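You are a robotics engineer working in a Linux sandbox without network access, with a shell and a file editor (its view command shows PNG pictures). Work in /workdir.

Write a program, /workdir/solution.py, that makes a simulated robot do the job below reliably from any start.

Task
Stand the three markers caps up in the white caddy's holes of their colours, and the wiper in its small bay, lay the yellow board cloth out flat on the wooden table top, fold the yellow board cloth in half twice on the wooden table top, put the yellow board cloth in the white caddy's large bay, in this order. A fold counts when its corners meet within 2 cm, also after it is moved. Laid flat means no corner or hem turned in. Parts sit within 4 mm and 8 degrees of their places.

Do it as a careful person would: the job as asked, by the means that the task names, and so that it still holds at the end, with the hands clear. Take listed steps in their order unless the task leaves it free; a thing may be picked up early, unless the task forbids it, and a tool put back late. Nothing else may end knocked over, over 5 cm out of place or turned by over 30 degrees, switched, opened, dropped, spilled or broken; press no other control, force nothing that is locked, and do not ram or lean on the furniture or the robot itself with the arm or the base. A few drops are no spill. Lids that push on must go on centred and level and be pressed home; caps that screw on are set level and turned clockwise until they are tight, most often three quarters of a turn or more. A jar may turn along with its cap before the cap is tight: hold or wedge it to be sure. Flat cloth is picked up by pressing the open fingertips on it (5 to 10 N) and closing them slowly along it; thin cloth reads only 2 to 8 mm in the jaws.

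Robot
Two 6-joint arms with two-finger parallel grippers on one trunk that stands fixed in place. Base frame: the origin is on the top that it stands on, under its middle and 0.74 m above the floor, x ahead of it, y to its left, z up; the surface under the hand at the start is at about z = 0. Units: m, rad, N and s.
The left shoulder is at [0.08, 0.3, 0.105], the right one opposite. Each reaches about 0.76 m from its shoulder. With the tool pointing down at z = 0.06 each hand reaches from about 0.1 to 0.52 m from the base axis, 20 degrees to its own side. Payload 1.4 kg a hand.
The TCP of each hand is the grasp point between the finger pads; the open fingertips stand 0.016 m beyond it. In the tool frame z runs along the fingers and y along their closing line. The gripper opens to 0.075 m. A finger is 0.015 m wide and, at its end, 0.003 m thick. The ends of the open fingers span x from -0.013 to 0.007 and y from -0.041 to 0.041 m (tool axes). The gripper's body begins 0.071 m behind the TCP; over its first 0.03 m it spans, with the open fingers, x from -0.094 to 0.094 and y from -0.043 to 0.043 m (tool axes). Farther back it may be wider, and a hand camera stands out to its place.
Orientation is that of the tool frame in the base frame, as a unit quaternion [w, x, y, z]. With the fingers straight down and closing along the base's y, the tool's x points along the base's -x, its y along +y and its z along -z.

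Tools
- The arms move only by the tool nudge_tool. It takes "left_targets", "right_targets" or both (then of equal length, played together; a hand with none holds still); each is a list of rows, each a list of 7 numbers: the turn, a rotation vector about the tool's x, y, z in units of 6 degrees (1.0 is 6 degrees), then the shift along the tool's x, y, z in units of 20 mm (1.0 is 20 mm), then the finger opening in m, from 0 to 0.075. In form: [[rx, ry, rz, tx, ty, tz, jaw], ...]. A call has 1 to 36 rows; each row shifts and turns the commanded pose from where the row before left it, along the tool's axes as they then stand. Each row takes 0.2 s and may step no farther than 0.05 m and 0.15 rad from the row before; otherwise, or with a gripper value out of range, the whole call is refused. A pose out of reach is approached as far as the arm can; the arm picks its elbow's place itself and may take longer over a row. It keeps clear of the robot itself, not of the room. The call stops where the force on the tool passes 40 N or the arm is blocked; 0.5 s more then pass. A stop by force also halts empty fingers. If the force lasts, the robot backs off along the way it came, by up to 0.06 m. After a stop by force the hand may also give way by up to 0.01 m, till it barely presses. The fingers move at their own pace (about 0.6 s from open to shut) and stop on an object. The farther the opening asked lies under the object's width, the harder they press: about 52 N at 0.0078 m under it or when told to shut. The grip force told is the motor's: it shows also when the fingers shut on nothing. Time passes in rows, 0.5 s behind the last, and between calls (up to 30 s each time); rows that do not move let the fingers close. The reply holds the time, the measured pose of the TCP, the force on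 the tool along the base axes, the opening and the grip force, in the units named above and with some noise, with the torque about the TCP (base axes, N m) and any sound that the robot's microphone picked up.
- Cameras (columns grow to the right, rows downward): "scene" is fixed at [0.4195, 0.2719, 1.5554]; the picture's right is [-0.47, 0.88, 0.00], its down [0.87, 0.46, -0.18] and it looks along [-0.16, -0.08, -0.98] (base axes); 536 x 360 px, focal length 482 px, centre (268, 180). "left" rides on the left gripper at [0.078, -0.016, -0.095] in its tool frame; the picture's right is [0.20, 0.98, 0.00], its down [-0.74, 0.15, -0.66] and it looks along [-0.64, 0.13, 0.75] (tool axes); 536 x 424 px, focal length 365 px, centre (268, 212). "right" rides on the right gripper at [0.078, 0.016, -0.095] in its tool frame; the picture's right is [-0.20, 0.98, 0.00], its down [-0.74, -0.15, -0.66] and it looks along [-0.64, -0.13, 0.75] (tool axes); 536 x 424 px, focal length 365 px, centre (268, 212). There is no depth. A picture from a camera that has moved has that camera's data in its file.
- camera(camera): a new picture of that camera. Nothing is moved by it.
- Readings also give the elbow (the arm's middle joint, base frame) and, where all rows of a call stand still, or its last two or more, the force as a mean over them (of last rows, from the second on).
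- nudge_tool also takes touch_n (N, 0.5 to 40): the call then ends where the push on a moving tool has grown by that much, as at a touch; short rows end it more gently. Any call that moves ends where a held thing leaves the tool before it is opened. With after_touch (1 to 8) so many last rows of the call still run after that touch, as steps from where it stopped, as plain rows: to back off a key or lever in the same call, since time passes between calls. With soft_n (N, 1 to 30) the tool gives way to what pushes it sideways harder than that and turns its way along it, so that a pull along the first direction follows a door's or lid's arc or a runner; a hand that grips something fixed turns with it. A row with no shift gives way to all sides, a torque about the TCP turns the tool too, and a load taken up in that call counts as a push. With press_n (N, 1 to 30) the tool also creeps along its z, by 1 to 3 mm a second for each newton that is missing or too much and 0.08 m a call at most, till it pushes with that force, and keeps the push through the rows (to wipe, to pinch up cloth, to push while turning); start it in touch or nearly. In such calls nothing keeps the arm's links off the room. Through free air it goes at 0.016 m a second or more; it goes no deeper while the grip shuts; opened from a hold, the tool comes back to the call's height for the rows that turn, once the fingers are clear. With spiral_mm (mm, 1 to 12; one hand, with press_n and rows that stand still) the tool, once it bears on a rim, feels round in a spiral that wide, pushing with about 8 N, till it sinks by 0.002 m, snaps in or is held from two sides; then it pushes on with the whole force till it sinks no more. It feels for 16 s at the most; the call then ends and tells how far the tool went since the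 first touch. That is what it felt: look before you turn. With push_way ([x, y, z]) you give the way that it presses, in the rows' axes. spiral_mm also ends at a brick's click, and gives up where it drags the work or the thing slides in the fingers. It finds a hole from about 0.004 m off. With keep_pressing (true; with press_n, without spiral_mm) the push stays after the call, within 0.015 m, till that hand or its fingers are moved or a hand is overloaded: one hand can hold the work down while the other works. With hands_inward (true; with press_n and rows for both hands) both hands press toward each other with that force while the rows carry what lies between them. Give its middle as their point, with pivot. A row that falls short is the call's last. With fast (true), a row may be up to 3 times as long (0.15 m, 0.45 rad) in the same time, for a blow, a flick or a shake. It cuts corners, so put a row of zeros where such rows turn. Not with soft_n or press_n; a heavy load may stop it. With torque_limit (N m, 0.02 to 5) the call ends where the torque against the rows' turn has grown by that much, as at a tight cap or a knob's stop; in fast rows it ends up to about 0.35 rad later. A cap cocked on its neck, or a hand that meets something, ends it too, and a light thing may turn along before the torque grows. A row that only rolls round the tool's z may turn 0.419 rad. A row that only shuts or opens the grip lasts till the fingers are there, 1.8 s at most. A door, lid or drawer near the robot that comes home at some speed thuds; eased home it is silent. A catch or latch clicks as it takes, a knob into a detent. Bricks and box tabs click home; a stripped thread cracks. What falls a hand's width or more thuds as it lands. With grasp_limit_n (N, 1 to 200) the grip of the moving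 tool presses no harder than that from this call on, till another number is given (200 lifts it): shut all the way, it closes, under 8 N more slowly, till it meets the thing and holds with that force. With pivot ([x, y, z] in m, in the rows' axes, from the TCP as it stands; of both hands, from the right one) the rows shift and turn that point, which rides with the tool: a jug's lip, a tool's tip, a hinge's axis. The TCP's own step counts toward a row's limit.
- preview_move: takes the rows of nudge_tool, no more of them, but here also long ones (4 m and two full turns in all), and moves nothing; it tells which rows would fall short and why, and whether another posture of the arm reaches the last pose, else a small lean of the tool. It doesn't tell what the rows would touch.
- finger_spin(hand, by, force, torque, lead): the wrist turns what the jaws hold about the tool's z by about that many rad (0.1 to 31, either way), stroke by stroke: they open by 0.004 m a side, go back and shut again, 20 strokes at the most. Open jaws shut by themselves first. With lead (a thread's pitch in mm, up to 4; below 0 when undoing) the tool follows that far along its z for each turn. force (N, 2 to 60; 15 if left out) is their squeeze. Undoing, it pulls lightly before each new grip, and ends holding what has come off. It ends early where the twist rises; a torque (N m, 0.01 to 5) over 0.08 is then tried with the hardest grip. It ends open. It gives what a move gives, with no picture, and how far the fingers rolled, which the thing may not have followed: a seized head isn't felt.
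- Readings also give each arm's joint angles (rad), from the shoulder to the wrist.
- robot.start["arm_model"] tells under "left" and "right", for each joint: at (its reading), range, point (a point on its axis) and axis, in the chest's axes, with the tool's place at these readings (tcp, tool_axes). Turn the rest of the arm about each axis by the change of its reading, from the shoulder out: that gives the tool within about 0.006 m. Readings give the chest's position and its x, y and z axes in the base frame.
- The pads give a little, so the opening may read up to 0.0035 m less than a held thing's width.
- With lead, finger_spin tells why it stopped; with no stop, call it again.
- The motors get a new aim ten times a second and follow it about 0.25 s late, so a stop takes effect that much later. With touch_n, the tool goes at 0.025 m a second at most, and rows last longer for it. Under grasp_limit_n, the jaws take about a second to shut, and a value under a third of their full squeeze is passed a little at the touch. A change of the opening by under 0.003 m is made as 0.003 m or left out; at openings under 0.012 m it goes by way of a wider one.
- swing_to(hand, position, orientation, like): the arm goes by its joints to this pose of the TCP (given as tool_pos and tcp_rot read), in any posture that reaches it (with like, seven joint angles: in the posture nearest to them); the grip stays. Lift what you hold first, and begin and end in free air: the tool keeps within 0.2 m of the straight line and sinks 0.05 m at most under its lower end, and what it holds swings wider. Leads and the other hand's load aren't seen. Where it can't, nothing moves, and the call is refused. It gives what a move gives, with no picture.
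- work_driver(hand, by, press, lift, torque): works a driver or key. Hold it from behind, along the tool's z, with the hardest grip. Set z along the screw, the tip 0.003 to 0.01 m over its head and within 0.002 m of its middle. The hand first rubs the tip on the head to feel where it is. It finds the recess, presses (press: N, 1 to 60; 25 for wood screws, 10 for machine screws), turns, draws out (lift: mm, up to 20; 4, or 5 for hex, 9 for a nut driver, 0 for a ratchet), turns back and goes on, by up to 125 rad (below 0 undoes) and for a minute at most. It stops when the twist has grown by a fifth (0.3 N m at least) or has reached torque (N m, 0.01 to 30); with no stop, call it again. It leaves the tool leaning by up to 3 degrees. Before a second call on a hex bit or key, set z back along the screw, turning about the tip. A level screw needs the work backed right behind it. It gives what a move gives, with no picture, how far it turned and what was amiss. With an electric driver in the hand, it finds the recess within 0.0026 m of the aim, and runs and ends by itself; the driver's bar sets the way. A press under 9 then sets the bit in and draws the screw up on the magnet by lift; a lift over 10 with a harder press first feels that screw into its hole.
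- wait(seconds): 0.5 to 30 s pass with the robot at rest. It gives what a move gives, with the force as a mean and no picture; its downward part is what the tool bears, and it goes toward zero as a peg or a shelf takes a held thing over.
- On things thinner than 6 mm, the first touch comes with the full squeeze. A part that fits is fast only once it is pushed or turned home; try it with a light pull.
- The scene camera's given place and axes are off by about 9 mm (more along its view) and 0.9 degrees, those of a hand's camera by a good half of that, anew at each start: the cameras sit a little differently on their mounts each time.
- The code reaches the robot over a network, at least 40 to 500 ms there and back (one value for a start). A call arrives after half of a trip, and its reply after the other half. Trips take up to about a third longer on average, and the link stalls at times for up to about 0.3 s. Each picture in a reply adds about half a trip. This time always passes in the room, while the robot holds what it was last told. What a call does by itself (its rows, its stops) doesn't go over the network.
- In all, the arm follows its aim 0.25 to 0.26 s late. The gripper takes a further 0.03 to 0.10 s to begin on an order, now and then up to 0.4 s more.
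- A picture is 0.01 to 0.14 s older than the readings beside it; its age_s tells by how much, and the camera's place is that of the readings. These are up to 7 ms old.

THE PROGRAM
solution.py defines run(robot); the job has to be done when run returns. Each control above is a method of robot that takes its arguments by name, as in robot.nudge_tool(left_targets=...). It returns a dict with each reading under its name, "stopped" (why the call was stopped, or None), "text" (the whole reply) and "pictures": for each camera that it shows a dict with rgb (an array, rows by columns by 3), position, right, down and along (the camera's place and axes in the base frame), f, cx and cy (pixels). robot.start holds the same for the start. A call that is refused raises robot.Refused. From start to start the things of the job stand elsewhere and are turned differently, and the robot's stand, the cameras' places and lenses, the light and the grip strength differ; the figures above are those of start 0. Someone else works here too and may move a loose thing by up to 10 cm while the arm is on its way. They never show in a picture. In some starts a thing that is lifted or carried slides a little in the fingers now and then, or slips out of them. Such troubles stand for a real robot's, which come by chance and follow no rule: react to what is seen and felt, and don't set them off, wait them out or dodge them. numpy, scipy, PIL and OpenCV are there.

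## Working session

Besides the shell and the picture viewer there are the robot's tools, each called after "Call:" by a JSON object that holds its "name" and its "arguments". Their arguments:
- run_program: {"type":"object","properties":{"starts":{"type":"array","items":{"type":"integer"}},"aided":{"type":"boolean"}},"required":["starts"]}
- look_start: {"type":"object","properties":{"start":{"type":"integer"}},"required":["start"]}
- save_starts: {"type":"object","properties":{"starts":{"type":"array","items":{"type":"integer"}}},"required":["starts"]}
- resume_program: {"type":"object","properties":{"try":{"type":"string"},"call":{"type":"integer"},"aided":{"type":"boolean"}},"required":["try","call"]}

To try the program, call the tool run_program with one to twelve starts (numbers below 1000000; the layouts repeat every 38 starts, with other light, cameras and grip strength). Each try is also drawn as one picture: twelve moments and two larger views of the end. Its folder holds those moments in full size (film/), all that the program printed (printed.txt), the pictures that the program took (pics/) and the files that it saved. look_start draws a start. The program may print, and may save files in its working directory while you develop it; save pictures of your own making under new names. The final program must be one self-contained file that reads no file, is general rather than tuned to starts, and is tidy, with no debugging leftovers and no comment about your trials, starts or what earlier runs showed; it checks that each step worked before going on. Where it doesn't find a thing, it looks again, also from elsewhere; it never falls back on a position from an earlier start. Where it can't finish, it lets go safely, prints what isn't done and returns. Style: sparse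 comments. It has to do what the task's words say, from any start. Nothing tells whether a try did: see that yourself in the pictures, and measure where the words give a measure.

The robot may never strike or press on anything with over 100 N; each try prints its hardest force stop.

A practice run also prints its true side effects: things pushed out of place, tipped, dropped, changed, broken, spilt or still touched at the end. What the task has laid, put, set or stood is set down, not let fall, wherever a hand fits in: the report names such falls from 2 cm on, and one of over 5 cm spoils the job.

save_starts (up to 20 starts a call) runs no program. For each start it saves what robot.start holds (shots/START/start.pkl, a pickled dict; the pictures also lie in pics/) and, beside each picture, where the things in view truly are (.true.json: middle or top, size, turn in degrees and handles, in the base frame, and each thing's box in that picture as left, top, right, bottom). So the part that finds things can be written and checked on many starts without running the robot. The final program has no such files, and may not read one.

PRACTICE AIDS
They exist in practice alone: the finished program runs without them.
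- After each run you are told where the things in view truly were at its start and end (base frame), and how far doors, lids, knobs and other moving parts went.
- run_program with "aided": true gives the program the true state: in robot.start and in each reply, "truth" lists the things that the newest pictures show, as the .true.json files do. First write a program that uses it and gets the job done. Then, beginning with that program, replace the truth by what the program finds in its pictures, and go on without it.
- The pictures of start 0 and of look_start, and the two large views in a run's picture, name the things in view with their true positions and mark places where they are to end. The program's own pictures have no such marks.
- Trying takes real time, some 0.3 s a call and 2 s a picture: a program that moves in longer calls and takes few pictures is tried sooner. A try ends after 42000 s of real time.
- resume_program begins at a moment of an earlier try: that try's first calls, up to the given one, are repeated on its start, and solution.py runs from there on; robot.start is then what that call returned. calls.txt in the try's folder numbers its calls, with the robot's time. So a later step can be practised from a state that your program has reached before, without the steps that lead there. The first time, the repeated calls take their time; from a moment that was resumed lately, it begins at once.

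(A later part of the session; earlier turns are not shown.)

```bash
cd /workdir; cat dev/src/h_outline.py; cat dev/dbg.py dev/dbgc.py dev/hooks.py dev/var_stow.py dev/exp_s9.py
```

```text
CLOTH_SIDE = 0.295
TABLE = Plan((-0.05, 0.65), (-0.3, 0.9), 0.002)


def top_view(views, colours, z):
    """How like the colours each cell of the table is, and how far off the nearest camera that saw it was."""
    total, weights = 0, 1e-9
    for view in views:
        eye = view.camera.position
        weight = (TABLE.draw(view, view.clear, z) > 0.99) / ((TABLE.x - eye[0]) ** 2 + (TABLE.y - eye[1]) ** 2 + eye[2] ** 2) ** 4
        total = total + weight * TABLE.draw(view, np.max([view.likeness(colour) for colour in colours], 0), z)
        weights = weights + weight
    return total / weights, np.float32(weights ** -0.125)


def line_strength(image):
    fine = image - cv2.GaussianBlur(image, (0, 0), 2.5)
    return np.max([np.hypot(*(cv2.filter2D(fine, -1, cv2.getGaborKernel((25, 25), 1.3, angle, 6, 0.3, phase)) for phase in (0, np.pi / 2)))
                   for angle in rad(np.arange(0, 180, 15))], 0)


def in_sight(fence, spot):
    """The cells that have no fence between them and this cell of the diagonal."""
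    cells = np.indices(fence.shape)
    return ~np.any([fence[tuple(np.int32(cells + share * (spot - cells) + 0.5))] for share in np.linspace(0, 1, 120)], 0)


def corner_spread(view, corner, inward, thickness):
    """How far apart the corners of a stack of cloth are. Hems show as fine lines, which fence off the top layer."""
    steps = np.arange(-0.03, 0.062, 0.0005)
    cells = corner + steps[:, None, None] * (rot(rad(45) * UP) @ inward) + steps[:, None] * (rot(rad(-45) * UP) @ inward)
    pixels = view.camera.project(cells)
    clear = sample(view.clear, pixels) > 0.99
    cloth = ndimage.binary_opening(clear & (sample(view.likeness("yellow"), pixels) > 0.5))
    if cloth.mean() < 0.15:
        return np.inf
    strength = line_strength(sample(view.log[..., :2].mean(2), pixels))
    lines = ndimage.label(clear & (strength > 2.5 * np.percentile(strength[cloth], 25)))[0]
    fence = (lines > 0) & (np.bincount(lines.ravel())[lines] > 60)
    patches = ndimage.label(ndimage.binary_opening(clear & in_sight(fence, 165), iterations=3))[0]
    top = patches == np.bincount(patches[-45:, -45:].ravel(), minlength=2)[1:].argmax() + 1
    if np.sum(top & cloth) < 2000:
        return np.inf
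    for _ in range(4):
        level = ndimage.maximum_filter(np.where(top, strength, 0), 3)
        top |= (level > 0) & (strength > level)
    patches = ndimage.label(cloth | top)[0]
    outer, upper = ([cells[mask][np.argmin(cells[mask] @ rot(turn * UP) @ inward)] for turn in rad([-fan, 0, fan])]
                    for mask, fan in ((patches == patches[top][0], 28), (top, 20)))
    ray = corner - view.camera.position
    return max(distance(outer[0], outer[2]), *(distance(a + ray * thickness / ray[2], b) for a, b in product(upper, outer)))


class Corner:
    """A corner of the cloth's outline: its tip, the ways along its edges and into it, and where these edges would meet."""

    def __init__(self, tip, lines):
        self.tip, self.edges, self.apex = tip, [way for _, way in lines], crossing(lines)[0]
        self.inward = unit(sum(self.edges))
        self.is_square = abs(self.edges[0] @ self.edges[1]) < 0.35


class Outline:
    """The cloth's outline on the table, pieced together from views."""

    def __init__(self, views, z=0.002):
        yellow, ranges = top_view(views, ["yellow"], z)
        self.mask = cv2.morphologyEx(np.uint8(yellow > 0.5), cv2.MORPH_OPEN, np.ones((3, 3), np.uint8))
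        contours = cv2.findContours(cv2.morphologyEx(self.mask, cv2.MORPH_CLOSE, np.ones((7, 7), np.uint8)),
                                    cv2.RETR_EXTERNAL, cv2.CHAIN_APPROX_NONE)[0]
        cells = max(contours, key=cv2.contourArea)[:, 0] if contours else np.zeros((1, 2), np.int32)
        self.share = cv2.contourArea(cells) * (TABLE.step / CLOTH_SIDE) ** 2
        self.found = self.share > 0.015
        cells = ndimage.gaussian_filter1d(cells.astype(float), 1.0, axis=0, mode="wrap")
        closed = np.r_[cells, cells[:1]]
        lengths = np.r_[0, np.cumsum(np.linalg.norm(np.diff(closed, axis=0), axis=1))]
        cells = np.stack([np.interp(np.arange(0, lengths[-1] + 1e-6, 1.0), lengths, column) for column in closed.T], 1)
        self.points = np.c_[TABLE.to_table(cells), np.zeros(len(cells))]
        self.ranges = sample(cv2.dilate(ranges, np.ones((5, 5), np.uint8)), cells, 10.0)
        self.seen = self.ranges < 2

    def stretch(self, index, steps):
        return (index + steps) % len(self.points)

    def inward(self, index):
        behind, ahead = self.points[self.stretch(index, np.array([-12, 12]))]
        return unit(np.cross(ahead - behind, UP))

    def corner(self, index, steps=range(3, 20)):
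        lines = []
        for sign in (-1, 1):
            points = self.points[self.stretch(index, sign * np.array(steps))]
            way = np.linalg.svd(points - points.mean(0), full_matrices=False)[2][0]
            lines.append((points.mean(0), way * np.sign(way @ (points[-1] - points[0]))))
        return Corner(self.points[index], lines)

    def tip(self, way):
        """The corner that reaches farthest this way, or None if it is not in sight."""
        index = int(np.argmax(self.points @ way))
        return self.corner(index) if self.found and self.seen[self.stretch(index, np.arange(-4, 5))].all() else None

    def edge(self, near, inward, radius=0.03):
        """Where the outline crosses the line that runs inward through this point, or None."""
        offsets = self.points[self.seen] - at_height(near, 0)
        along = offsets[(np.abs(offsets @ np.cross(UP, inward)) < 0.012) & (np.abs(offsets @ inward) < radius)] @ inward
        return at_height(near, 0) + inward * np.median(along) if self.found and len(along) > 2 else None

    def quad(self, ahead):
        """The four outermost corners, for sides that run about along and across this way."""
        angle = rad(cv2.minAreaRect(np.float32(self.points[:, :2] * 1000))[2])
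        ahead = heading(bearing(ahead) + wrap(angle - bearing(ahead), np.pi / 2))
        return Quad(self, [int(np.argmax(self.points @ (x * ahead + y * np.cross(UP, ahead))))
                           for x, y in ((-1, 1), (-1, -1), (1, -1), (1, 1))])


def cloth_middle(view):
    outline = Outline([view])
    return outline.points.mean(0) if outline.share > 0.06 else None


class Quad:
    """Corners: near left, near right, far right, far left. Side k runs from corner k to the next one."""

    def __init__(self, outline, indices):
        ends, self.share = [outline.corner(index, range(4, 25)) for index in indices], outline.share
        self.corners = np.array([end.apex if end.is_square and distance(end.apex, end.tip) < 0.015 else end.tip for end in ends])
        self.blunts = np.array([distance(outline.corner(index, range(12, 36)).apex, outline.points[index]) for index in indices])
        sides = np.roll(self.corners, -1, 0) - self.corners
        self.lengths = np.linalg.norm(sides, axis=1)
        self.along = sides / (self.lengths[:, None] + 1e-9)
        self.inward = np.cross(UP, self.along)
        self.skews = np.abs(np.arcsin((self.along * np.roll(self.along, 1, 0)).sum(1).clip(-1, 1)))
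        depths = np.abs(((outline.points[:, None] - self.corners) * self.inward).sum(2))
        self.dents = np.array([depths[depths.argmin(1) == k, k].max(initial=0) for k in range(4)])

    def on_side(self, k, inset):
        """The point of side k that is this far from its first corner or, below zero, from its second one."""
        return self.corners[(k + (inset < 0)) % 4] + self.along[k] * inset

    def measures(self, depth, width, slack, dent):
        """Whether it is a rectangle of this size."""
        return (np.abs(self.lengths - [width, depth, width, depth]).max() < slack and self.dents.max() < dent
                and self.skews.max() < rad(10))


import pickle, traceback, time
np.set_printoptions(linewidth=200, suppress=True, precision=4)
LOG = open('log.txt', 'w'); COUNT = dict(call=0, pic=0)
def log(*a): print(*a, file=LOG, flush=True)
_call = Body.call
def call(self, tool, **k):
    r = _call(self, tool, **k); COUNT['call'] += 1; self.reply = r
    if tool == 'camera':
        COUNT['pic'] += 1; self.truth = r.get('truth'); log(COUNT['call'], 'camera', k['camera'])
    else:
        arms = [a for a in (self.left, self.right) if a.side + '_targets' in k]
        log(COUNT['call'], 't%.1f' % r['clock'], *[f"{a.side[0]}{len(k[a.side+'_targets'])} {(a.position*1000).round(1)} w{a.width*1000:.1f} g{r[a.side+'_grasp_force']:.0f} f{r[a.side+'_wrist_force'][2]:.0f} roll{np.degrees(a.pose[2,1]):.1f}" for a in arms], {n: v for n, v in k.items() if 'targets' not in n} or '', (r['stopped'] or '')[:70], '|'.join(l for l in r['text'].splitlines() if 'sound' in l or 'short' in l))
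    return r
Body.call = call
_look = Bench.look
VIEWS = []; KEEP = set()
class Packed:
    def __init__(s, rgb): s.data = cv2.imencode('.jpg', rgb, [cv2.IMWRITE_JPEG_QUALITY, 96, cv2.IMWRITE_JPEG_SAMPLING_FACTOR, cv2.IMWRITE_JPEG_SAMPLING_FACTOR_444])[1].tobytes()
    def __reduce__(s): return eval, ("__import__('cv2').imdecode(__import__('numpy').frombuffer(d, 'uint8'), 1)", dict(d=s.data))
def look(self, arm=None):
    v = _look(self, arm); v.n = COUNT['call']; v.fits = []
    VIEWS.append(dict(n=v.n, picture=dict(v.picture, rgb=Packed(v.picture['rgb'])), side=arm and arm.side, reply={k: x for k, x in self.body.reply.items() if k != 'pictures'}, camera=v.camera.pose, mount=arm and arm.mount, offsets=arm and arm.offsets, truth=self.body.truth, fits=v.fits, cast=self.casts['scene' if arm is None else arm.side]))
    return v
Bench.look = look
QUIET = []
def quiet(f):
    def g(view, *a, **k):
        QUIET.append(1); r = f(view, *a, **k); QUIET.pop()
        if not QUIET: note(view, r)
        return r
    return g
def note(v, f):
    v.fits.append((f.model.__name__, f.camera.pose, f.pose, f.share))
    log('   fit', v.n, f.model.__name__, '%.2f' % f.share, f.count, (f.pose[:3, 3] * 1000).round(1), np.degrees(rotvec(f.pose[:3, :3])).round(1))
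fit_caddy, held_marker = quiet(fit_caddy), quiet(held_marker)
_fit = Fit.__init__
def fit_init(self, sights, model, guess, spread, stages, pivot=None):
    _fit(self, sights, model, guess, spread, stages, pivot)
    v, c = sights[0]; self.model, self.camera = model, c
    if model is not ring_edges and hasattr(v, 'fits') and not QUIET:
        note(v, self)
Fit.__init__ = fit_init
_solve = Calibration.solve
def cal_solve(self):
    m = _solve(self); log('   cal', m.round(1), [np.degrees(a.offsets[:6]).round(1).tolist() for a in self.arms], (self.caddy[:3, 3] * 1000).round(1), len(self.tips)); return m
Calibration.solve = cal_solve
_miss = Body.miss
def miss(self, arm, goal):
    m = _miss(self, arm, goal); log('   miss %.1f dz %.1f' % (m * 1000, (arm.position[2] - goal[2, 3]) * 1000)); return m
Body.miss = miss
def save_state(bench, name='state.pkl'):
    robot, views = bench.body.robot, bench.views
    bench.body.robot = None; bench.views = []
    pickle.dump(dict(call=COUNT['call'], casts=bench.casts, caddy=bench.caddy, colours=bench.hole_colours, posts=bench.body.posts, arms={a.side: vars(a) for a in (bench.left, bench.right)}), open(name, 'wb'))
    bench.body.robot, bench.views = robot, views
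def guarded(f):
    def run(robot):
        try: f(robot)
        except Exception: print(traceback.format_exc()[-900:]); log(traceback.format_exc())
        pickle.dump([v for k, v in enumerate(VIEWS) if k < 330 or k > len(VIEWS) - 60 or v['n'] in KEEP], open('views.pkl', 'wb'))
    return run
def restore(robot, run, name='state.pkl'):
    S = pickle.load(open(f'/workdir/runs/{run}/{name}', 'rb')); now = robot.start
    first = pickle.load(open(f'/workdir/runs/{run}/start.pkl', 'rb')); pickle.dump(first, open('start.pkl', 'wb'))
    class Old: start = first
    bench = Bench(Old); bench.body.robot = robot
    for a in (bench.left, bench.right): vars(a).update(S['arms'][a.side]); a.offsets = np.r_[a.offsets, 0, 0, 0][:9]
    bench.casts, bench.caddy, bench.hole_colours, bench.body.posts = S['casts'], S['caddy'], S['colours'], S['posts']
    bench.body.call('wait', seconds=0.5); COUNT['call'] = S['call']; COUNT['call'] += 1
    return bench
def restore3(robot):
    bench = restore(robot, '011_start3'); c = pickle.load(open('/workdir/dev/cal3.pkl', 'rb'))
    for a, (o, m) in zip((bench.left, bench.right), c): a.offsets, a.mount = np.r_[o, 0, 0, 0], m
    bench.caddy = c[2]; bench.body.posts = [at_height(p, 0.139) for p in apply(c[2], HOLES)]
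    bench.casts['right'] = pickle.load(open('/workdir/runs/013_start3/views.pkl', 'rb'))[0]['cast']
    return bench
def T(bench, tag=''):
    t = [t for t in bench.body.truth or [] if 'cloth' in t['name']]
    log('  TRUTH', tag, t and [(np.array(t[0]['own_corners']) * 1000).astype(int).tolist(), t[0]['lies_open'], t[0]['top_z']])

def S(bench, tag=''):
    v = bench.look(); T(bench, tag); return v
def desc(c):
    return None if c is None else ((c.tip * 1000).astype(int)[:2], 'in', int(np.degrees(bearing(c.inward))), c.is_square)
def again(robot, run, name='state.pkl'):
    return restore(robot, run, name)
def variant():
    import fcntl
    with open('/workdir/dev/queue.txt', 'r+') as f:
        fcntl.flock(f, fcntl.LOCK_EX); lines = f.read().splitlines(); f.seek(0); f.truncate(); f.write('\n'.join(lines[1:]))
    log('VARIANT', lines[0], time.strftime('%H:%M:%S')); return eval('dict(%s)' % lines[0])
def mm(x): return (np.array(x) * 1000).round().astype(int).tolist()
def spy(cls, name, before=None, after=None):
    f = getattr(cls, name)
    def g(self, *a, **k):
        if before: before(self, *a, **k)
        try: r = f(self, *a, **k)
        except Failed as e:
            if not hasattr(e, 'told'): e.told = 1; log('  !!', name, e)
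            raise
        if after: after(self, r, *a, **k)
        return r
    setattr(cls, name, g)
def stage(name):
    def before(self, *a, **k):
        log('==', name, 'call', COUNT['call'], time.strftime('%H:%M:%S'))
        save_state(self.bench, 'state%d.pkl' % COUNT['call'])
        pickle.dump((name, getattr(self, 'spot', 0), getattr(self, 'table_edge', 0), [(type(x).__name__, vars(x)) if hasattr(x, '__dict__') else (None, x) for x in a if name != 'lay']), open('stage%d.pkl' % COUNT['call'], 'wb'))
    return before
for _n in ('unfurl', 'spread', 'lay', 'smooth', 'fold_once', 'fold_again', 'flatten', 'stow', 'slide', 'set_down'): spy(Cloth, _n, stage(_n))
spy(Cloth, 'find_spot', None, lambda s, r: log('  spot', mm(s.spot), s.table_edge))
spy(Cloth, 'fold_over')
spy(Hands, 'sight', None, lambda s, r, arm, c, *a: (log('  SIGHT', arm.side[0], COUNT['call'], 'tips', mm(tips_of(arm)), 'corner', mm(r), 'moved', mm(r - c)), T(s.bench, 'sight')))
def told_quad(s, q, *a): log('  quad %.2f' % q.share, mm(q.corners[:, :2]), mm(q.lengths), 'dents', mm(q.dents), 'blunts', mm(q.blunts), np.degrees(q.skews).astype(int))
_quad = Outline.quad; spy(Outline, 'quad', None, told_quad)
spy(Hands, 'measure', None, lambda s, o, *a: (T(s.bench, 'measured'), log('  share %.2f' % o.share)))
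spy(Hands, 'find_tip', None, lambda s, c, *a: (T(s.bench, 'tip'), log('  tip', desc(c))))
spy(Outline, 'edge', None, lambda s, p, near, *a: log('  sight', mm(near), p is not None and mm(p - near)))
_hanging_tip = hanging_tip
def hanging_tip(view, line):
    r = _hanging_tip(view, line); log('  hanging', mm(line), r and (mm(r[0]), mm(r[1]))); return r
spy(Hands, 'close_on', lambda s, arm, tip, best, jam: (T(s.bench, 'hang'), log('  close_on', mm(tip), int(np.degrees(best)))), lambda s, r, arm, *a: log('  closed_on', int(np.degrees(r)), 'lean', int(np.degrees(np.linalg.norm(tilt_of(arm)))), mm(arm.width)))
spy(Hands, 'hover', None, lambda s, r, *a: T(s.bench, 'hover'))
spy(Hands, 'catch', None, lambda s, r, arm, *a: (s.bench.look(arm), T(s.bench, 'caught')))
spy(Hands, 'pinch', None, lambda s, r, grasps, *a, **k: ([s.bench.look(arm) for arm in grasps], T(s.bench, 'closed'), log('  pressed', [mm(g.point) for g in grasps.values()])) if PEEK else None)
spy(Hands, 'carry', None, lambda s, r, routes, *a: S(s.bench, 'high') if PEEK and max(tips_of(arm)[2] for arm in routes) > 0.25 else None); spy(Cloth, 'fold_again')
PEEK = True
for _n in ('pick_marker', 'move_marker', 'press_home', 'insert_marker', 'pick_wiper', 'seat_wiper', 'put_back'): spy(Parts, _n, stage(_n))
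for _n in ('marker_stands', 'wiper_sits'): spy(Parts, _n, None, lambda s, r, *a: log('  check', r))
spy(Bench, 'survey'); spy(Bench, 'search'); spy(Cloth, 'put_away', stage('put_away'))
BENCH = []
_init = Bench.__init__
def bench_init(self, robot):
    _init(self, robot); BENCH[:] = [self]
    if robot.start['clock'] < 0.01: pickle.dump(robot.start, open('start.pkl', 'wb'))
Bench.__init__ = bench_init
def resume(robot, run, call):
    bench = restore(robot, run, 'state%d.pkl' % call); name, spot, edge, a = pickle.load(open(f'/workdir/runs/{run}/stage{call}.pkl', 'rb'))
    cloth = Cloth(bench); cloth.spot, cloth.table_edge = spot, edge
    def thaw(kind, x):
        if kind is None: return x
        o = object.__new__(globals()[kind]); vars(o).update(x); return o
    return cloth, [thaw(*x) for x in a]
from itertools import combinations
PRESSED = {}; KIND = ['job']; LAST = [None]; OUT = []
def say(*a): log(*a); OUT.append(' '.join(map(str, a)))
_grip = Body.grip
def grip(self, jaws, rows=1, **o):
    r = _grip(self, jaws, rows, **o)
    if 'press_n' in o and min(jaws.values()) > 0: PRESSED.update({a: (a.pose, a.width) for a in jaws})
    return r
Body.grip = grip
_pinch = Hands.pinch
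def pinch(self, grasps, poses):
    edges = {a: g.point for a, g in grasps.items()}
    _pinch(self, grasps, poses)
    for a, g in grasps.items():
        P, w = PRESSED[a]; y = P[:3, 1] * np.sign(P[:3, 1] @ g.inward); tips = apply(P, FINGER_END)
        log('SCOOP', dict(kind=KIND[0], arm=a.side[0], n=COUNT['call'], depth=mm(g.jaw - g.gap), gap=mm(g.gap), tilt=round(float(np.degrees(g.tilt)), 1),
            io=round(float(g.inward @ unit(g.point - a.base)), 2), lean=int(np.degrees(np.arcsin(abs(P[2, 0])))), true_tilt=round(float(np.degrees(np.arcsin(y[2]))), 1),
            true_gap=round(float((edges[a] - tips) @ g.inward + w / 2) * 1000, 1), z=round(float(tips[2]) * 1000, 1), w=round(a.width * 1000, 1), held=bool(holds_cloth(a))))
Hands.pinch = pinch
for _n in ('unfurl', 'spread', 'smooth', 'fold_once', 'fold_again', 'flatten', 'stow', 'slide', 'set_down'):
    spy(Cloth, _n, lambda s, *a, _n=_n: (KIND.__setitem__(0, _n), LAST.__setitem__(0, None)), lambda s, r, *a, _n=_n: LAST.__setitem__(0, _n))
def corners(bench):
    t = [t for t in bench.body.truth or [] if 'cloth' in t['name']]
    return np.array(t[0]['own_corners']) if t else None
def peek(hands, arms, tag):
    log('  PEEK', KIND[0], tag, [(a.side[0], hands.bench.look(a).n, mm(tips_of(a))) for a in arms]); T(hands.bench, tag)
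spy(Hands, 'shovel', None, lambda s, r, arm, *a: (log('  SHOVEL w%.1f' % (arm.width * 1000)), peek(s, [arm], 'shovelled')))
spy(Hands, 'pluck', lambda s, arm, p: log('  PLUCK', mm(p)), lambda s, r, arm, p: log('  PLUCKED w%.1f' % (arm.width * 1000)))
_corner_spread = corner_spread
def corner_spread(view, point, inward, thickness):
    KEEP.add(view.n); d = _corner_spread(view, point, inward, thickness); C = corners(BENCH[0]); ray = unit(view.camera.position - point); true = -1
    tag = 'fold_once' if thickness < .005 else 'stow' if point[1] > .5 else 'fold_again'
    log('  CLOSEUP', tag, view.arm.side[0], view.n, int(np.degrees(bearing(ray))), int(np.degrees(np.arcsin(ray[2]))), mm(point)); T(BENCH[0], 'closeup')
    if C is not None:
        C = C[np.argsort(np.linalg.norm(C - point, axis=1))[:2 if tag == 'fold_once' else 4]]; true = max(distance(a, b) for a, b in combinations(C, 2))
    say('  SPREAD', tag, view.arm.side[0], view.n, 'est %.1f true %.1f' % (min(d, .999) * 1000, true * 1000), 'in', int(np.degrees(bearing(inward)))); return d
spy(Cloth, 'room_in_bay', None, lambda s, r, p: r > -.05 and log('  room %.1f' % (r * 1000), np.ndim(p)))
spy(Hands, 'measure', None, lambda s, o, *a: (LAST[0] in ('fold_once', 'fold_again', 'flatten', 'stow', 'slide') and T(s.bench, 'RESULT ' + LAST[0]), KIND.__setitem__(0, 'job')))
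spy(Cloth, 'fold_once', lambda s, *a: S(s.bench, 'FLAT'))
_shovel = Hands.shovel
def direct(self, arm, quad, plies, inset, onward):
    body, inward, point, arm.jaw = self.body, quad.inward[3], quad.on_side(3, inset), 0.05
    body.travel({arm: arm.within_reach(pointing(point + 0.05 * UP + 0.013 * inward, bearing(inward) + np.pi / 2))})
    point = Outline([self.look(arm)], 0.006).edge(point, inward)
    if point is None: raise Setback('the cloth has moved')
    start = blade(point - 0.012 * inward, inward, arm.jaw)
    try:
        body.go(arm, shifted(start, 0.025 * UP)); body.go(arm, shifted(start, 0.002 * UP), speed=0.05)
        press = dict(press_n=2, push_way=downward([start])); body.grip({arm: arm.jaw}, 2, **press)
        body.go(arm, shifted(start, 0.038 * inward), speed=0.026, **press)
        body.play({arm: [shifted(arm.read_pose, -0.0012 * k * UP) for k in range(1, 5)]}, [0.75, 0.5, 0.25, 0]); body.grip({arm: 0.0})
        if not holds_cloth(arm) or arm.width < 0.0025:
            body.grip({arm: 0.02}); body.go(arm, shifted(arm.pose, -0.045 * inward), speed=0.08)
            raise Setback("the finger did not get under the cloth")
    finally:
        self.carry({arm: [(at_height(tips_of(arm) + share * onward * inward, z), yaw_of(arm), tilt) for share, z, tilt in ((0.2, 0.035, 0.7 * tilt_of(arm)), (1, 0.042, UPRIGHT))]}, 0.13)
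    log('  SHOVEL w%.1f' % (arm.width * 1000)); peek(self, [arm], 'shovelled')
STOW = ['corner']
def shovel(self, arm, quad, plies, *a):
    how = STOW[0] if plies == 4 else 'corner'; log('  HOW', plies, how, SHOVEL_DEPTH)
    return (direct if how == 'direct' else _shovel)(self, arm, quad, plies, *a)
Hands.shovel = shovel
def _shut(self, r, paths, openings=None, **o):
    if openings is not None and len(paths) == 1 and KIND[0] in ('fold_again', 'stow'):
        arm = next(iter(paths)); v = BENCH[0].look(arm); KEEP.add(v.n); log('  SHUT', KIND[0], v.n, mm(tips_of(arm)), 'w%.1f' % (arm.width * 1000)); T(BENCH[0], 'shut')
spy(Body, 'play', None, _shut)
PEEK = False; BEGAN = time.time(); CAP = 85 * 60
try: VAR = variant()
except Exception: VAR = dict(stow='corner', depth=24)
STOW[0] = VAR['stow']; SHOVEL_DEPTH = VAR['depth'] / 1000
_advance = Cloth.advance
def advance(self):
    age = time.time() - BEGAN
    if age > CAP - 360 and LAST[0] not in ('smooth', 'fold_once', 'fold_again', 'flatten', 'stow', 'slide') or age > CAP + 360: raise Failed('time')
    if not _advance(self): return False
    C = corners(self.bench); say('DONE', COUNT['call'], int(age / 60), C is not None and mm(max(distance(a, b) for a, b in combinations(C, 2)))); print(OUT[-1])
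    if age > CAP - 1200: return True
    self.setbacks = 3; self.looks = [self.bay()]
    return _advance(self)
Cloth.advance = advance
run = guarded(run)
```

```bash
cd /workdir/dev; cat rp4.py; echo; cat t99.py; echo; cat t97.py; nproc; free -g
```

```text
import sys,pickle,numpy as np
def mm(x): return (np.array(x)*1000).round().astype(int).tolist()
for run in sys.argv[1:]:
    T=pickle.load(open(f'/workdir/runs/088_start{run}/trace.pkl','rb')); s=''
    for t in T:
        q=t['quad']
        if not q: s+='? '; continue
        a=t['act']; a='U' if 'h' in a else {'':'s','Cc':'L','CcCcCc':'F'}.get(a,a)
        s+='%d%s '%(round(q['share']*100),a)
    print(run,len(T),s); print()

import re,sys,glob,numpy as np
def pos(l,s):
    m=re.search(s+r'\d+ \[ *(\S+) +(\S+) +(\S+?) *\]',l); return m and np.array(list(map(float,m.groups())))
for f in sorted(sum((glob.glob(f'/workdir/runs/{b}_start*/log.txt') for b in sys.argv[1:]),[])):
    L=open(f).read().splitlines(); idx=[i for i,l in enumerate(L) if l.startswith('==')]+[len(L)]
    for a,b,c in zip(idx,idx[1:],idx[2:]):
        if not(L[a].startswith('== spread') and L[b].startswith('== lay')): continue
        P={}; st={}; sc=[]
        for l in L[a:c]:
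            if l.startswith('SCOOP'): sc.append(eval(l[6:]))
            if re.match(r'\d+ t',l):
                for s in 'lr':
                    p=pos(l,' '+s)
                    if p is not None: P[s]=p-[0,0,16]
            m=re.search(r'TRUTH (hover|closed|high|measured) (\[.*)',l)
            if m and '[[' in l:
                C=np.array(eval(m[2])[0],float)
                if m[1]=='hover': st.setdefault('hover',(C,dict(P)))
                else: st[m[1]]=(C,dict(P))
        if len(st)<4 or len(st['hover'][1])<2: continue
        C,P=st['hover']; own={s:int(np.argmin(np.linalg.norm(C[:,:2]-P[s][:2],axis=1))) for s in 'lr'}
        s=[s for s in 'lr' if own[s]%2]
        if len(s)!=1 or np.linalg.norm(C[own[s[0]],:2]-P[s[0]][:2])>70: continue
        s=s[0]; k=own[s]; sg=np.array([1,1 if s=='l' else -1,1]); M=st['measured'][0]; mid=(M[0,:2]+M[2,:2])/2
        if np.linalg.norm(M[0]-M[2])<385: continue
        d=lambda t:str(((st[t][0][k]-st[t][1][s])*sg).astype(int).tolist()).ljust(16)
        print(f[14:26],s,'far ' if sc[0]['io']<0 else 'near','hover',d('hover'),'closed',d('closed'),'high',d('high'),'end z%2d in%2d'%(M[k,2],207-np.linalg.norm(M[k,:2]-mid)),[x['w'] for x in sc if x['arm']==s])

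import re,sys,glob,numpy as np
from collections import Counter,defaultdict
def events(f):
    L=open(f).read().splitlines(); acts=[]; scoops=[]; C=None
    for i,l in enumerate(L):
        if l.startswith('=='): acts.append(l.split()[1])
        if l.startswith('SCOOP'): scoops.append(eval(l[6:]))
        m=re.search(r'TRUTH measured (\[.*)',l)
        if m:
            try: C=np.array(eval(m[1])[0],float)
            except Exception: C=None
        m=re.match(r'  quad (\S+) (\[\[.*\]\]) (\[.*?\]) dents (\[.*?\]) blunts (\[.*?\]) (\[.*\])',l)
        if m and C is not None:
            q=np.array(eval(m[2])); pos=[int(np.argmin(np.linalg.norm(q-c[:2],axis=1))) for c in C]
            mid=(C[0,:2]+C[2,:2])/2; h=np.linalg.norm(C[0,:2]-C[2,:2])/2
            face=np.cross(C[1,:2]-C[0,:2],C[3,:2]-C[0,:2])>0
            yield dict(acts=acts,scoops=scoops,share=float(m[1]),pos=pos,z=C[:,2].astype(int),inn=[int(207-np.linalg.norm(c[:2]-mid)) for c in C],h=h,face='AB'[int(face)],bl=eval(m[5]),ok=len(set(pos))==4 and h>195)
            acts=[];scoops=[]; C=None
if __name__=='__main__':
  for f in sorted(sum((glob.glob(f'/workdir/runs/{b}/log.txt') for b in sys.argv[1:]),[])):
    print(f[14:26])
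    for e in events(f):
        a=''.join({'unfurl':'U','lay':'L','smooth':'s','fold_once':'F','fold_again':'G','set_down':'!'}.get(x,'') for x in e['acts'])
        sc=' '.join('%s%s%.1f'%(s['arm'],'f' if s['io']<0 else 'n',s['w']) for s in e['scoops']) if a.startswith('L') else ''
        if a=='s': continue
        print('  %-4s %3d'%(a,e['share']*100),*([e['face']]+['%d:%s z%2d in%2d bl%2d|'%(k,('NL','NR','FR','FL')[e['pos'][k]],e['z'][k],e['inn'][k],e['bl'][e['pos'][k]]) for k in (1,3)] if e['ok'] else []),sc)
2
               total        used        free      shared  buff/cache   available
Mem:               3           0           3           0           0           3
Swap:              0           0           0
```

```bash
cd /workdir; cat dev/src/a_base.py | sed -n 95,232p; cat dev/src/b_motion.py
```

```text
def shifted(pose, shift):
    return frame(pose[:3, 3] + shift, pose[:3, :3])


def blend(a, b, share):
    turn = rotvec(a[:3, :3].T @ b[:3, :3])
    return frame(a[:3, 3] + share * (b[:3, 3] - a[:3, 3]), a[:3, :3] @ rot(share * turn))


def pointing(position, yaw, lean=0.0):
    """Tool pose with the fingers down, leaning forward along yaw; the jaws close across yaw."""
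    return frame(position, rot(yaw * UP) @ rot([0, -lean, 0]) @ DOWN)


class Camera:
    def __init__(self, pose, picture):
        self.pose, self.f = pose, picture["f"]
        self.centre = np.array([picture["cx"], picture["cy"]]) - 0.5
        self.position = pose[:3, 3]

    def project(self, points):
        local = (np.asarray(points, float) - self.position) @ self.pose[:3, :3]
        return local[..., :2] / np.maximum(local[..., 2:], 1e-3) * self.f + self.centre

    def rays(self, pixels):
        flat = (np.asarray(pixels, float) - self.centre) / self.f
        return np.concatenate([flat, np.ones_like(flat[..., :1])], -1) @ self.pose[:3, :3].T

    def on_plane(self, pixels, z):
        rays = self.rays(pixels)
        return self.position + rays * (z - self.position[2]) / np.minimum(rays[..., 2:], -1e-3)


def given_pose(picture):
    axes = np.array([picture["right"], picture["down"], picture["along"]]).T
    return frame(picture["position"], nearest_rotation(axes))


class Arm:
    """Kinematics of one arm. Its offsets (six of the joints, three of the base) and its camera mount get calibrated."""

    def __init__(self, side, start):
        model, chest = start["arm_model"][side], np.array(start["chest position"])
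        self.side = side
        self.at = np.array(model["at"])[JOINTS]
        self.limits = np.array(model["range"])[JOINTS]
        self.points = np.array(model["point"])[JOINTS] + chest
        self.axes = np.array([unit(a) for a in np.array(model["axis"])[JOINTS]])
        self.home = frame(model["tcp"] + chest, nearest_rotation(np.array(model["tool_axes"]).T))
        self.base = at_height(self.points[0], 0.0)
        self.offsets = np.zeros(9)
        self.jaw = start[side + "_width"]
        self.load = np.zeros((0, 3))
        self.read(start)
        self.given_mount = inverse(self.read_pose) @ given_pose(start["pictures"][side])
        self.mount = self.given_mount

    def read(self, reply):
        w, x, y, z = reply[self.side + "_tcp_rot"]
        self.read_pose = frame(reply[self.side + "_tool_pos"], Rotation.from_quat([x, y, z, w]).as_matrix())
        self.joints = np.array(reply[self.side + "_joint angles"])[JOINTS]
        self.width, self.squeeze = reply[self.side + "_width"], reply[self.side + "_grasp_force"]

    def links(self, joints, offsets):
        pose, points, axes = frame(offsets[6:], np.eye(3)), [], []
        for point, axis, angle in zip(self.points, self.axes, joints + offsets[:6] - self.at):
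            points.append(apply(pose, point))
            axes.append(pose[:3, :3] @ axis)
            turn = rot(axis * angle)
            pose = pose @ frame(point - turn @ point, turn)
        return pose @ self.home, np.array(points), np.array(axes)

    def forward(self, joints):
        """The tool's pose as it is read at these joint readings."""
        return self.links(joints, np.zeros(9))[0]

    def true_pose(self, joints):
        return self.links(joints, self.offsets)[0]

    def skeleton(self, joints):
        """Points along the links, the hand and its camera."""
        pose, points, _ = self.links(joints, self.offsets)
        bends = np.r_[points, apply(pose, [[0, 0, -0.1], [0.1, 0, -0.11], [0, 0, -0.09], [0, 0, -0.02]])]
        return np.concatenate([np.linspace(a, b, int(distance(a, b) / 0.025) + 2) for a, b in zip(bends, bends[1:])])

    def correction(self, joints, offsets=None):
        return self.links(joints, self.offsets if offsets is None else offsets)[0] @ inverse(self.forward(joints))

    @property
    def pose(self):
        return self.correction(self.joints) @ self.read_pose

    @property
    def position(self):
        return self.pose[:3, 3]

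    def solve(self, goal, seed=None, margin=0.02):
        """Joint readings that put the true tool at the goal, or None."""
        if seed is None:
            toward = bearing(goal[:3, 3] - self.base) * self.axes[0, 2]
            seed = [toward, 0.5, 1.4, 1.2, 1.57, 0.0]
        lowest, highest = self.limits[:, 0] + margin + 3 * max(margin, 0) * ELBOW, self.limits[:, 1] - margin
        joints, sizes = seed + ELBOW * max(0.3 - seed[2], 0), [np.inf] * 4
        for _ in range(40):
            pose, points, axes = self.links(joints, self.offsets)
            error = np.r_[goal[:3, 3] - pose[:3, 3], 0.3 * rotvec(goal[:3, :3] @ pose[:3, :3].T)]
            sizes.append(np.linalg.norm(error))
            if sizes[-1] < 1e-4:
                return joints
            if sizes[-1] > 0.9 * sizes[-5]:
                break
            jacobian = np.c_[np.cross(axes, pose[:3, 3] - points), 0.3 * axes].T
            step = np.linalg.solve(jacobian.T @ jacobian + 2e-5 * np.eye(6), jacobian.T @ error)
            step *= min(1.0, 0.5 / np.abs(step).max())
            joints = np.clip(joints + step, lowest, highest)
        return None

    def within_reach(self, goal, seed=None, margin=0.05):
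        """The goal, leaning away from the arm's base (or back) by as little as it takes to reach it."""
        across = np.cross(unit(at_height(goal[:3, 3], 0.0) - self.base), UP)
        for lean in rad([0, 4, 8, 12, 16, 20, -8, 25, 30, -16, 36, 42, 50, 60, 70]):
            pose = frame(goal[:3, 3], rot(across * lean) @ goal[:3, :3])
            if self.solve(pose, seed, margin) is not None:
                return pose
        raise Setback(f"the {self.side} hand cannot reach {np.round(goal[:3, 3], 2)}")

    def trace(self, poses, joints):
        """Joint readings along straight lines through the poses."""
        route, count = [], 4 if len(poses) < 5 else 1
        for a, b in zip(poses, poses[1:]):
            for k in range(count):
                joints = self.solve(blend(a, b, (k + 1) / count), joints, margin=-0.03)
                if joints is None:
                    raise Setback(f"the {self.side} hand cannot reach {np.round(b[:3, 3], 2)}")
                route.append(joints)
        return route


CLUTTER_TOP, ARM_GAP = 0.095, 0.125
PARK = {"left": rad(45), "right": rad(5)}
HAND_POINTS = np.array([(x, y * side, z) for side in (-1, 1) for x, y, z in (
    (0, 0.04, TIP), (-0.094, 0.043, -0.071), (0.1, 0.043, -0.071), (0.11, 0.03, -0.11), (-0.04, 0.04, -0.18))])


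def as_rows(poses, jaws):
    steps = [inverse(a) @ b for a, b in zip(poses, poses[1:])]
    return [np.r_[rotvec(step[:3, :3]) / rad(6), step[:3, 3] / 0.02, min(jaw, JAW_OPEN)].tolist() for step, jaw in zip(steps, jaws)]


class Body:
    """Moves the arms through true poses and keeps their readings."""

    def __init__(self, robot):
        self.robot = robot
        self.left, self.right = Arm("left", robot.start), Arm("right", robot.start)
        self.posts = []

    def call(self, tool, **arguments):
        reply = getattr(self.robot, tool)(**arguments)
        if "clock" in reply:
            self.left.read(reply)
            self.right.read(reply)
        return reply

    def play(self, paths, openings=None, **options):
        """Runs paths of read poses, one row a pose. Returns why it stopped early, or None."""
        rows = {}
        for arm, path in paths.items():
            jaws = [arm.jaw] * len(path) if openings is None else arm.jaw * np.array(openings)
            rows[arm.side + "_targets"], arm.jaw = as_rows([arm.read_pose] + path, jaws), jaws[-1]
        for first in range(0, len(next(iter(rows.values()))), 36):
            stopped = self.call("nudge_tool", **{k: v[first:first + 36] for k, v in rows.items()}, **options)["stopped"]
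            if stopped:
                return stopped
        return None

    def follow(self, routes, speed, spin=0.66, **options):
        """Runs equally long lists of joint readings together, in rows that start and end softly."""
        curves = {arm: [arm.read_pose] + [arm.forward(joints) for joints in route] for arm, route in routes.items()}
        cost = np.max([[max(distance(a[:3, 3], b[:3, 3]) / speed, np.linalg.norm(rotvec(a[:3, :3].T @ b[:3, :3])) / spin, 1e-6)
                        for a, b in zip(curve, curve[1:])] for curve in curves.values()], 0)
        times = np.r_[0, np.cumsum(cost)]
        count = int(np.ceil(times[-1] / 0.2))
        weights = np.ones(count + 1 if count > 1 else 1)
        weights[[0, -1]] = 0.5
        marks = np.interp(np.cumsum(weights) / weights.sum() * times[-1], times, np.arange(len(times)))
        indices = np.minimum(marks.astype(int), len(cost) - 1)
        stopped = self.play({arm: [blend(curve[i], curve[i + 1], m - i) for i, m in zip(indices, marks)]
                             for arm, curve in curves.items()}, **options)
        if not stopped and max(distance(arm.read_pose[:3, 3], curve[-1][:3, 3]) for arm, curve in curves.items()) > 0.035:
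            return "the arm fell short"
        return stopped

    def glide(self, routes, speed=0.15, **options):
        """Straight lines through the true poses of each arm's route."""
        return self.follow({arm: arm.trace([arm.pose] + route, arm.joints) for arm, route in routes.items()}, speed, **options)

    def go(self, arm, *route, speed=0.15, **options):
        return self.glide({arm: list(route)}, speed, **options)

    def allows(self, arm, route):
        """Whether the hand can follow the route, with room to spare toward its base."""
        route = [shifted(pose, 0.008 * unit(arm.base - at_height(pose[:3, 3], 0))) for pose in route]
        try:
            poses = [arm.forward(joints) for joints in arm.trace([arm.pose] + route, arm.joints)]
        except Setback:
            return False
        rows = as_rows([arm.read_pose] + poses, [arm.jaw] * len(poses))
        return "short" not in self.robot.preview_move(**{arm.side + "_targets": rows})["text"]

    def miss(self, arm, goal):
        """How far, seen from above, the load or else the TCP is from where the goal would have it."""
        points = arm.load if len(arm.load) else np.zeros((1, 3))
        return np.linalg.norm((apply(arm.pose, points) - apply(goal, points))[:, :2], axis=1).max()

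    def settle(self, arm, goal, tolerance=0.001, tries=4):
        """Friction holds each joint back, but by the same amount whenever it comes from the same side."""
        route = arm.trace([arm.pose, goal, shifted(goal, -0.01 * UP)], arm.joints)
        joints, side = route[3], np.sign(route[-1] - route[3])
        if np.abs(joints - arm.joints).max() > 0.06:
            self.follow({arm: route[:3] + [joints - 0.02 * side]}, 0.1)
        for _ in range(tries):
            self.play({arm: [arm.forward(joints - back * side) for back in (0.018, 0.018, 0.011, 0.005, 0)]})
            if self.miss(arm, goal) < tolerance and abs(arm.position[2] - goal[2, 3]) < 0.003:
                break

    def grip(self, jaws, rows=1, **options):
        for arm, jaw in jaws.items():
            arm.jaw = jaw
        return self.play({arm: [arm.read_pose] * rows for arm in jaws}, **options)

    def gap(self, left, right):
        """The distance between the arms at these joint readings."""
        return np.linalg.norm(self.left.skeleton(left)[:, None] - self.right.skeleton(right), axis=2).min()

    def headroom(self, arm, joints):
        """How far the hand and its load are above whatever may stand on the table."""
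        points = apply(arm.true_pose(joints), np.r_[HAND_POINTS, arm.load])
        tops = np.full(len(points), CLUTTER_TOP)
        for post in self.posts:
            tops = np.maximum(tops, post[2] + np.minimum(0.015, 0.15 - 1.4 * np.linalg.norm(points[:, :2] - post[:2], axis=1)))
        return float((points[:, 2] - tops).min())

    def over_posts(self, pose):
        """The pose, raised if the fingers would come near a standing marker."""
        return shifted(pose, 0.055 * UP * any(distance(pose[:2, 3], post[:2]) < 0.085 for post in self.posts))

    def rise(self, arm, joints):
        """Joint readings on the way straight up from these ones until the hand is clear."""
        route, start = [joints], arm.true_pose(joints)
        for height in np.arange(0.015, 0.2, 0.015):
            if self.headroom(arm, route[-1]) > 0:
                break
            pose = arm.within_reach(shifted(start, UP * height), route[-1], margin=0.0)
            route.append(arm.solve(pose, route[-1], margin=0.0))
        return route

    def passage(self, arm, start, goal):
        """Joint readings that lead up from the start, over everything and down to the goal."""
        up, down = self.rise(arm, start), self.rise(arm, goal)[::-1]
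        shares = np.linspace(0, 1, 21)[1:-1, None]
        for hump in np.arange(0, 0.8, 0.05):
            over = up[-1] + shares * (down[0] - up[-1]) - hump * np.sin(np.pi * shares) * np.eye(6)[1]
            if min(self.headroom(arm, joints) for joints in over) > -0.005:
                break
        return up[1:] + list(over) + down

    def rehearse(self, legs):
        """The routes for these goals in turn, and how near they bring the arms to each other."""
        now, plan, gaps = {arm: arm.joints for arm in (self.left, self.right)}, [], []
        for leg in legs:
            routes = {arm: self.passage(arm, now[arm], goal) for arm, goal in leg.items()}
            longest = max(map(len, routes.values()))
            plan.append({arm: route + route[-1:] * (longest - len(route)) for arm, route in routes.items()})
            for k in range(longest):
                now.update({arm: route[k] for arm, route in plan[-1].items()})
                gaps.append(self.gap(*now.values()))
        return min(gaps), plan

    def parking(self, arm):
        return arm.solve(pointing(arm.base + 0.2 * heading(PARK[arm.side]) + 0.14 * UP, PARK[arm.side], 0.2))

    def travel(self, goals, speed=0.22):
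        """Takes each arm to a pose or to joint readings, from free air to free air. An empty hand gives way."""
        goals = {arm: goal if np.ndim(goal) == 1 else arm.solve(goal) for arm, goal in goals.items()}
        if any(goal is None for goal in goals.values()):
            raise Setback("a place is out of reach")
        singly = [{arm: goal} for arm, goal in goals.items()]
        orders = [[goals]] + [singly, singly[::-1]] * (len(goals) > 1)
        orders += [[{arm: self.parking(arm)}] + sorted(singly, key=lambda leg: arm in leg)
                   for arm in (self.right, self.left) if arm.jaw > 0 and list(goals) != [arm]]
        for _ in range(3):
            plans = []
            for legs in orders:
                plans.append(self.rehearse(legs))
                if plans[-1][0] > min(ARM_GAP, self.gap(self.left.joints, self.right.joints) - 0.005):
                    break
            stopped = None
            for routes in max(plans, key=lambda plan: plan[0])[1]:
                stopped = stopped or self.follow(routes, speed)
            if not stopped:
                return
        raise Setback(f"an arm was stopped on its way: {stopped}")

    def park(self, *arms):
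        for arm in arms:
            arm.jaw = JAW_OPEN
        self.travel({arm: self.parking(arm) for arm in arms})
```

```bash
cd /workdir/dev; python3 rp4.py 142 143 144 145 146 147 148 149 150 151 152 153 2>&1 | cut -c1-900
```

```text
142 144 31U 7C 82Ccc 96s 98L 97s 97Ccc 98s 99L 96s 97Ccccc 94s 97CcC 97s 99U 2s 25U 12C 55L 86L 87U 6C 52U 13C 50U 9C 83L 95L 95L 94L 94L 93U 12s 31U 3C 55U 12C 87L 33U 9C 83L 86U 16U 12C 95s 97L 95s 97L 97L 97s 97Cccc 97s 98F 50CcCCC 26U 6C 85L 96s 97L 94s 94L 94L 89U 3C 58U 12CC 87CcC 96s 97F 49U 6C 43U 13C 89Ccc 95s 97F 49U 6C 81L 97s 97F 49U 46U 14U 5CC 80Ccccc 80L 80U 21U 11C 87Ccc 94L 91U 7s 32U 7C 51U 10C 86Ccc 96s 97Ccc 96s 96L 98s 98L 98s 97L 45U 5C 78L 95s 97L 92L 96s 97L 96Ccc 93s 98L 97s 97Ccc 93s 98U 13C 80Ccc 97s 97Ccc 94s 96L 96s 97F 49U 11C 74L 96s 97L 97s 98F 50CcCCC 26c 23c 3C 28s 28s 27CC 

143 41 30U 3C 53U 5C 73L 76L 71U 9C 42U 7C 83L 98s 99Ccc 97s 99Ccc 97s 98Ccc 91L 53U 6s 34U 13s 26U 21C 77L 96s 97Ccc 88U 22C 30U 9C 83L 93s 96F 49CcCCC 26c 26c 2C 28s 27s 28CC 

144 254 30U 8C 24U 4C 26U 15C 96s 97L 96s 97Ccc 96s 98L 23U 5C 89L 97s 98L 97s 98L 95s 97L 21U 19C 64CcCcC 65U 8C 60U 9C 67U 4C 42U 15C 53U 6C 88L 85L 96s 97F 49U 9C 80L 95L 95L 94U 11C 93L 97s 97L 94s 96L 98s 99F 50U 14CC 86L 97s 98F 49U 5C 56U 7C 84L 94s 97L 96s 96L 93s 97Ccc 95s 97L 92s 97L 97U 12C 87L 25U 10C 94s 95L 23U 8C 82L 97s 97L 96s 96CcCC 95s 98L 97s 97L 95L 96L 97s 97L 96s 98F 49U 19U 7C 70Ccc 85L 84U 15C 85L 98s 98L 98L 96L 89U 9C 95s 95L 68U 6C 76U 5C 89L 97s 98CcC 97s 97L 96s 99F 49CcCCC 25c 25U 10C 67L 84Cccc 97s 99L 98s 98F 50U 10C 90L 97s 98Ccc 95s 95L 97s 98L 98s 99L 95L 98s 97U 12C 86L 98s 98L 97s 96L 98s 97L 95s 95L 30U 11CC 81L 72U 8C 85L 97s 97F 48U 7C 87L 97s 97L 34U 6C 65U 10C 62L 83L 97s 98F 49U 6C 73L 95s 98Ccc 97s 98CcC 96s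 97L 96s 98L 97s 97Ccccc 96s 97U 18C 45U 15C 90Ccc 97s 98L 93s 95L 94s 97L 95s 98L 98s 97L 98s 98U 16C 83L 97s 96L 94s 98F 50CcCCC 25c 26U

145 105 30U 8C 68L 78CcC 98s 100L 99s 99F 49CcCCC 25c 2C 28s 26s 26s 26U 9C 88Ccc 97s 98L 97s 97L 96s 98L 94s 97L 98s 98L 98s 99U 17C 87L 98s 98L 98s 99CcC 97s 99L 98s 98L 98s 99L 98s 99L 99s 100F 49U 10CC 26U 8C 80L 97s 98Ccc 96s 97L 98s 98L 96L 96L 96U 16C 94s 97L 97s 98L 96s 98F 49U 8C 81Ccc 96s 99L 99s 100L 99s 100L 97s 98Ccc 98s 99L 98s 99U 8C 94L 96L 94L 93U 10C 80CcCc 98s 99F 49U 8C 86L 96L 92U 10C 82L 99s 99L 99s 99F 50CcCCC 26c 2C 29CC 

146 62 30U 8C 87Ccc 99s 100F 49U 7CC 94s 99Ccc 99s 99L 100s 100L 98L 99s 99CcCcCcCc 92L 99s 98L 96s 99Ccc 98s 99U 2s 50U 12s 29U 27U 6C 83CcCc 83U 7C 23U 8C 80L 97s 98F 50U 6C 17U 12C 78L 97L 97s 99F 48CcCCC 26c 26U 8C 92F 99s 99L 99s 100L 97s 99Ccccc 97s 98F 49CcCCC 26c 2C 27CC 

147 13 29U 8C 64U 15C 70U 4C 88Ccc 97s 98F 49CcCCC 25c ? 26CC 

148 46 30U 6CC 61U 12C 82L 97s 98F 49U 6CC 74L 73U 9C 84Ccccc 94s 96F 50U 6C 91Ccc 96s 98F 49CcCCC 25c 25U 3s 27U 10C 79Ccc 97s 99L 93s 93Ccc 96s 98L 93s 94L 97s 98CcCC 95U 20C 91Ccccc 96s 99F 50CcCCC 25c 2C 27CC 

149 266 30U 7C 89Ccc 98s 99F 49CcCCC 24c 25U 5C 85CcCc 27U 5C 67L 81L 97s 99F 48U 8C 81L 97L 98s 99F 50CcCCC 25c 2C 26U 14CC 93L 98s 98L 97s 100L 98s 99L 98s 100L 99s 99Ccccc 95U 6C 57U 6C 52U 2CC 21U 9C 63CcCC 64U 7CCC 30U 6s 30U 8C 80L 80U 5C 58L 55U 9C 78Ccc 76L 68U 8C 76L 73U 9C 88Ccc 90U 19C 68U 11C 86Ccc 93L 94s 96L 94s 95L 92s 96L 94s 96L 95s 95U 11s 38U 10C 65L 83L 94L 20U 7C 82L 95s 96L 95s 96L 95s 95L 96L 95L 96s 96U 5C 83L 93U 15C 80Ccc 94s 94L 95s 95L 95s 95L 95L 95L 90U 6C 86L 95L 91L 92L 85U 5C 87L 92CcC 82U 6s 29U 4C 59U 7C 71L 94L 92U 19U 7C 63CccC 85L 91L 93L 90U 21C 85CcC 92L 93Ccc 96s 96L 95L 96s 97L 95s 97U 6s 31U 5C 54U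 21s 54L 55U 2C 45U 4C 79L 93s 96L 96s 97L 96s 97L 95s 97L 96s 97L 96s 95U 7C 61U 13C 83Ccc 96L 95L 95L 96L 95L 95U 9CCC 75CcCc 91L 79U 5C 78L 94s 96L 95s 96L 95s 97L 94L 93s 96L 95s 97L 95CCCC 94L 95s 96L 95s 95L 96s 95L 94L 93s 95L 95s 97U 10C 83CcCc

150 15 31U 7C 64L 63CcC 74CcCC 93s 98L 84L 98L 98s 98F 48CcCCC 25c 3C 27CC 

151 76 31U 4C 82CcCc 50U 16C 57U 11C 81L 98s 98L 98s 99F 49CcCCC 24c 25U 11s 30U 8s 22U 6C 36U 8C 92CcC 93L 93L 93L 90U 8C 75Ccccc 76Ccccc 77L 83L 87L 97s 100L 100s 100F 50U 14C 79Ccc 97s 99L 95s 95L 95L 94U 8CC 91CcC 20U 3C 65CcC 23U 13CC 87L 96s 96L 98s 98F 50U 9C 81L 94s 95L 96L 95L 94U 12C 79Ccc 97s 98F 50CcCCC 26c 26c 2C 29s 28CC 

152 269 30U 9C 31U 5C 97s 98L 80U 5C 79Cccc 96s 98CcCC 92L 95L 95U 8C 78Ccccc 97s 95Ccc 97s 97CcC 92s 95CcC 94L 95s 93L 95s 95CCCC 92CcCcCcCc 96s 93L 97s 93CcCcCcCc 95s 95CcCc 94s 96CcC 93s 95L 94s 94U 8CCC 87Cccc 93s 96F 48CcCCC 26c 25U 7C 85L 84U 6CC 35U 5C 83L 95s 96CcC 95s 93CcCcCcCc 95s 95L 95s 94L 96s 94L 95s 94U 5C 66L 67Ccc 68L 68U 8C 75L 78L 80U 12s 35U 2C 57U 22C 84Ccccc 86L 69Ccc 60U 16C 72L 72L 83CcC 92L 88U 9C 72L 23U 5C 49U 3C 51U 5C 58U 5C 52U 12C 80L 72U 3C 57U 5C 62U 10C 58L 76U 6C 67U 8C 77CcC 92s 91Ccc 87U 15C 83L 93s 94Ccc 94s 94L 95s 94L 94s 94L 96s 94CcCc 97s 96U 6C 88L 19U 5C 80L 94s 95Ccc 90L 91L 90U 11s 43U 12C 35U 14C 82L 95s 94Ccccc 95s 95L 96s 94L 96s 95L 95s 93CcC 93s 91U 15C 80L 94s 94L 95s 95L 95s 94L 95s 94L 96s 94L 96s 94U 7C 74U 12C 44U 16C 50U 14C 56L 89L 92L 90L 88U 6C 78Cccc 95s 94L 94s 92CcCC 93L 94L 95s 93CcCC 90U 5C 49U 9C 73L 73L 78Ccc 93s 89Ccccc

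153 49 30U 4CC 83Ccc 100s 101F 51U 4C 80L 71U 4C 24U 16s 54U 15U 8CC 83L 99s 100L 99s 100F 50U 4CC 65U 7C 66L 81CcCcC 100L 100s 99L 99s 99L 99s 99Cccc 98s 100Ccccc 97L 96s 99F 50U ? 26U 11C 84Ccc 100s 100F 50CcCCC 26c 3C 27CC 
```

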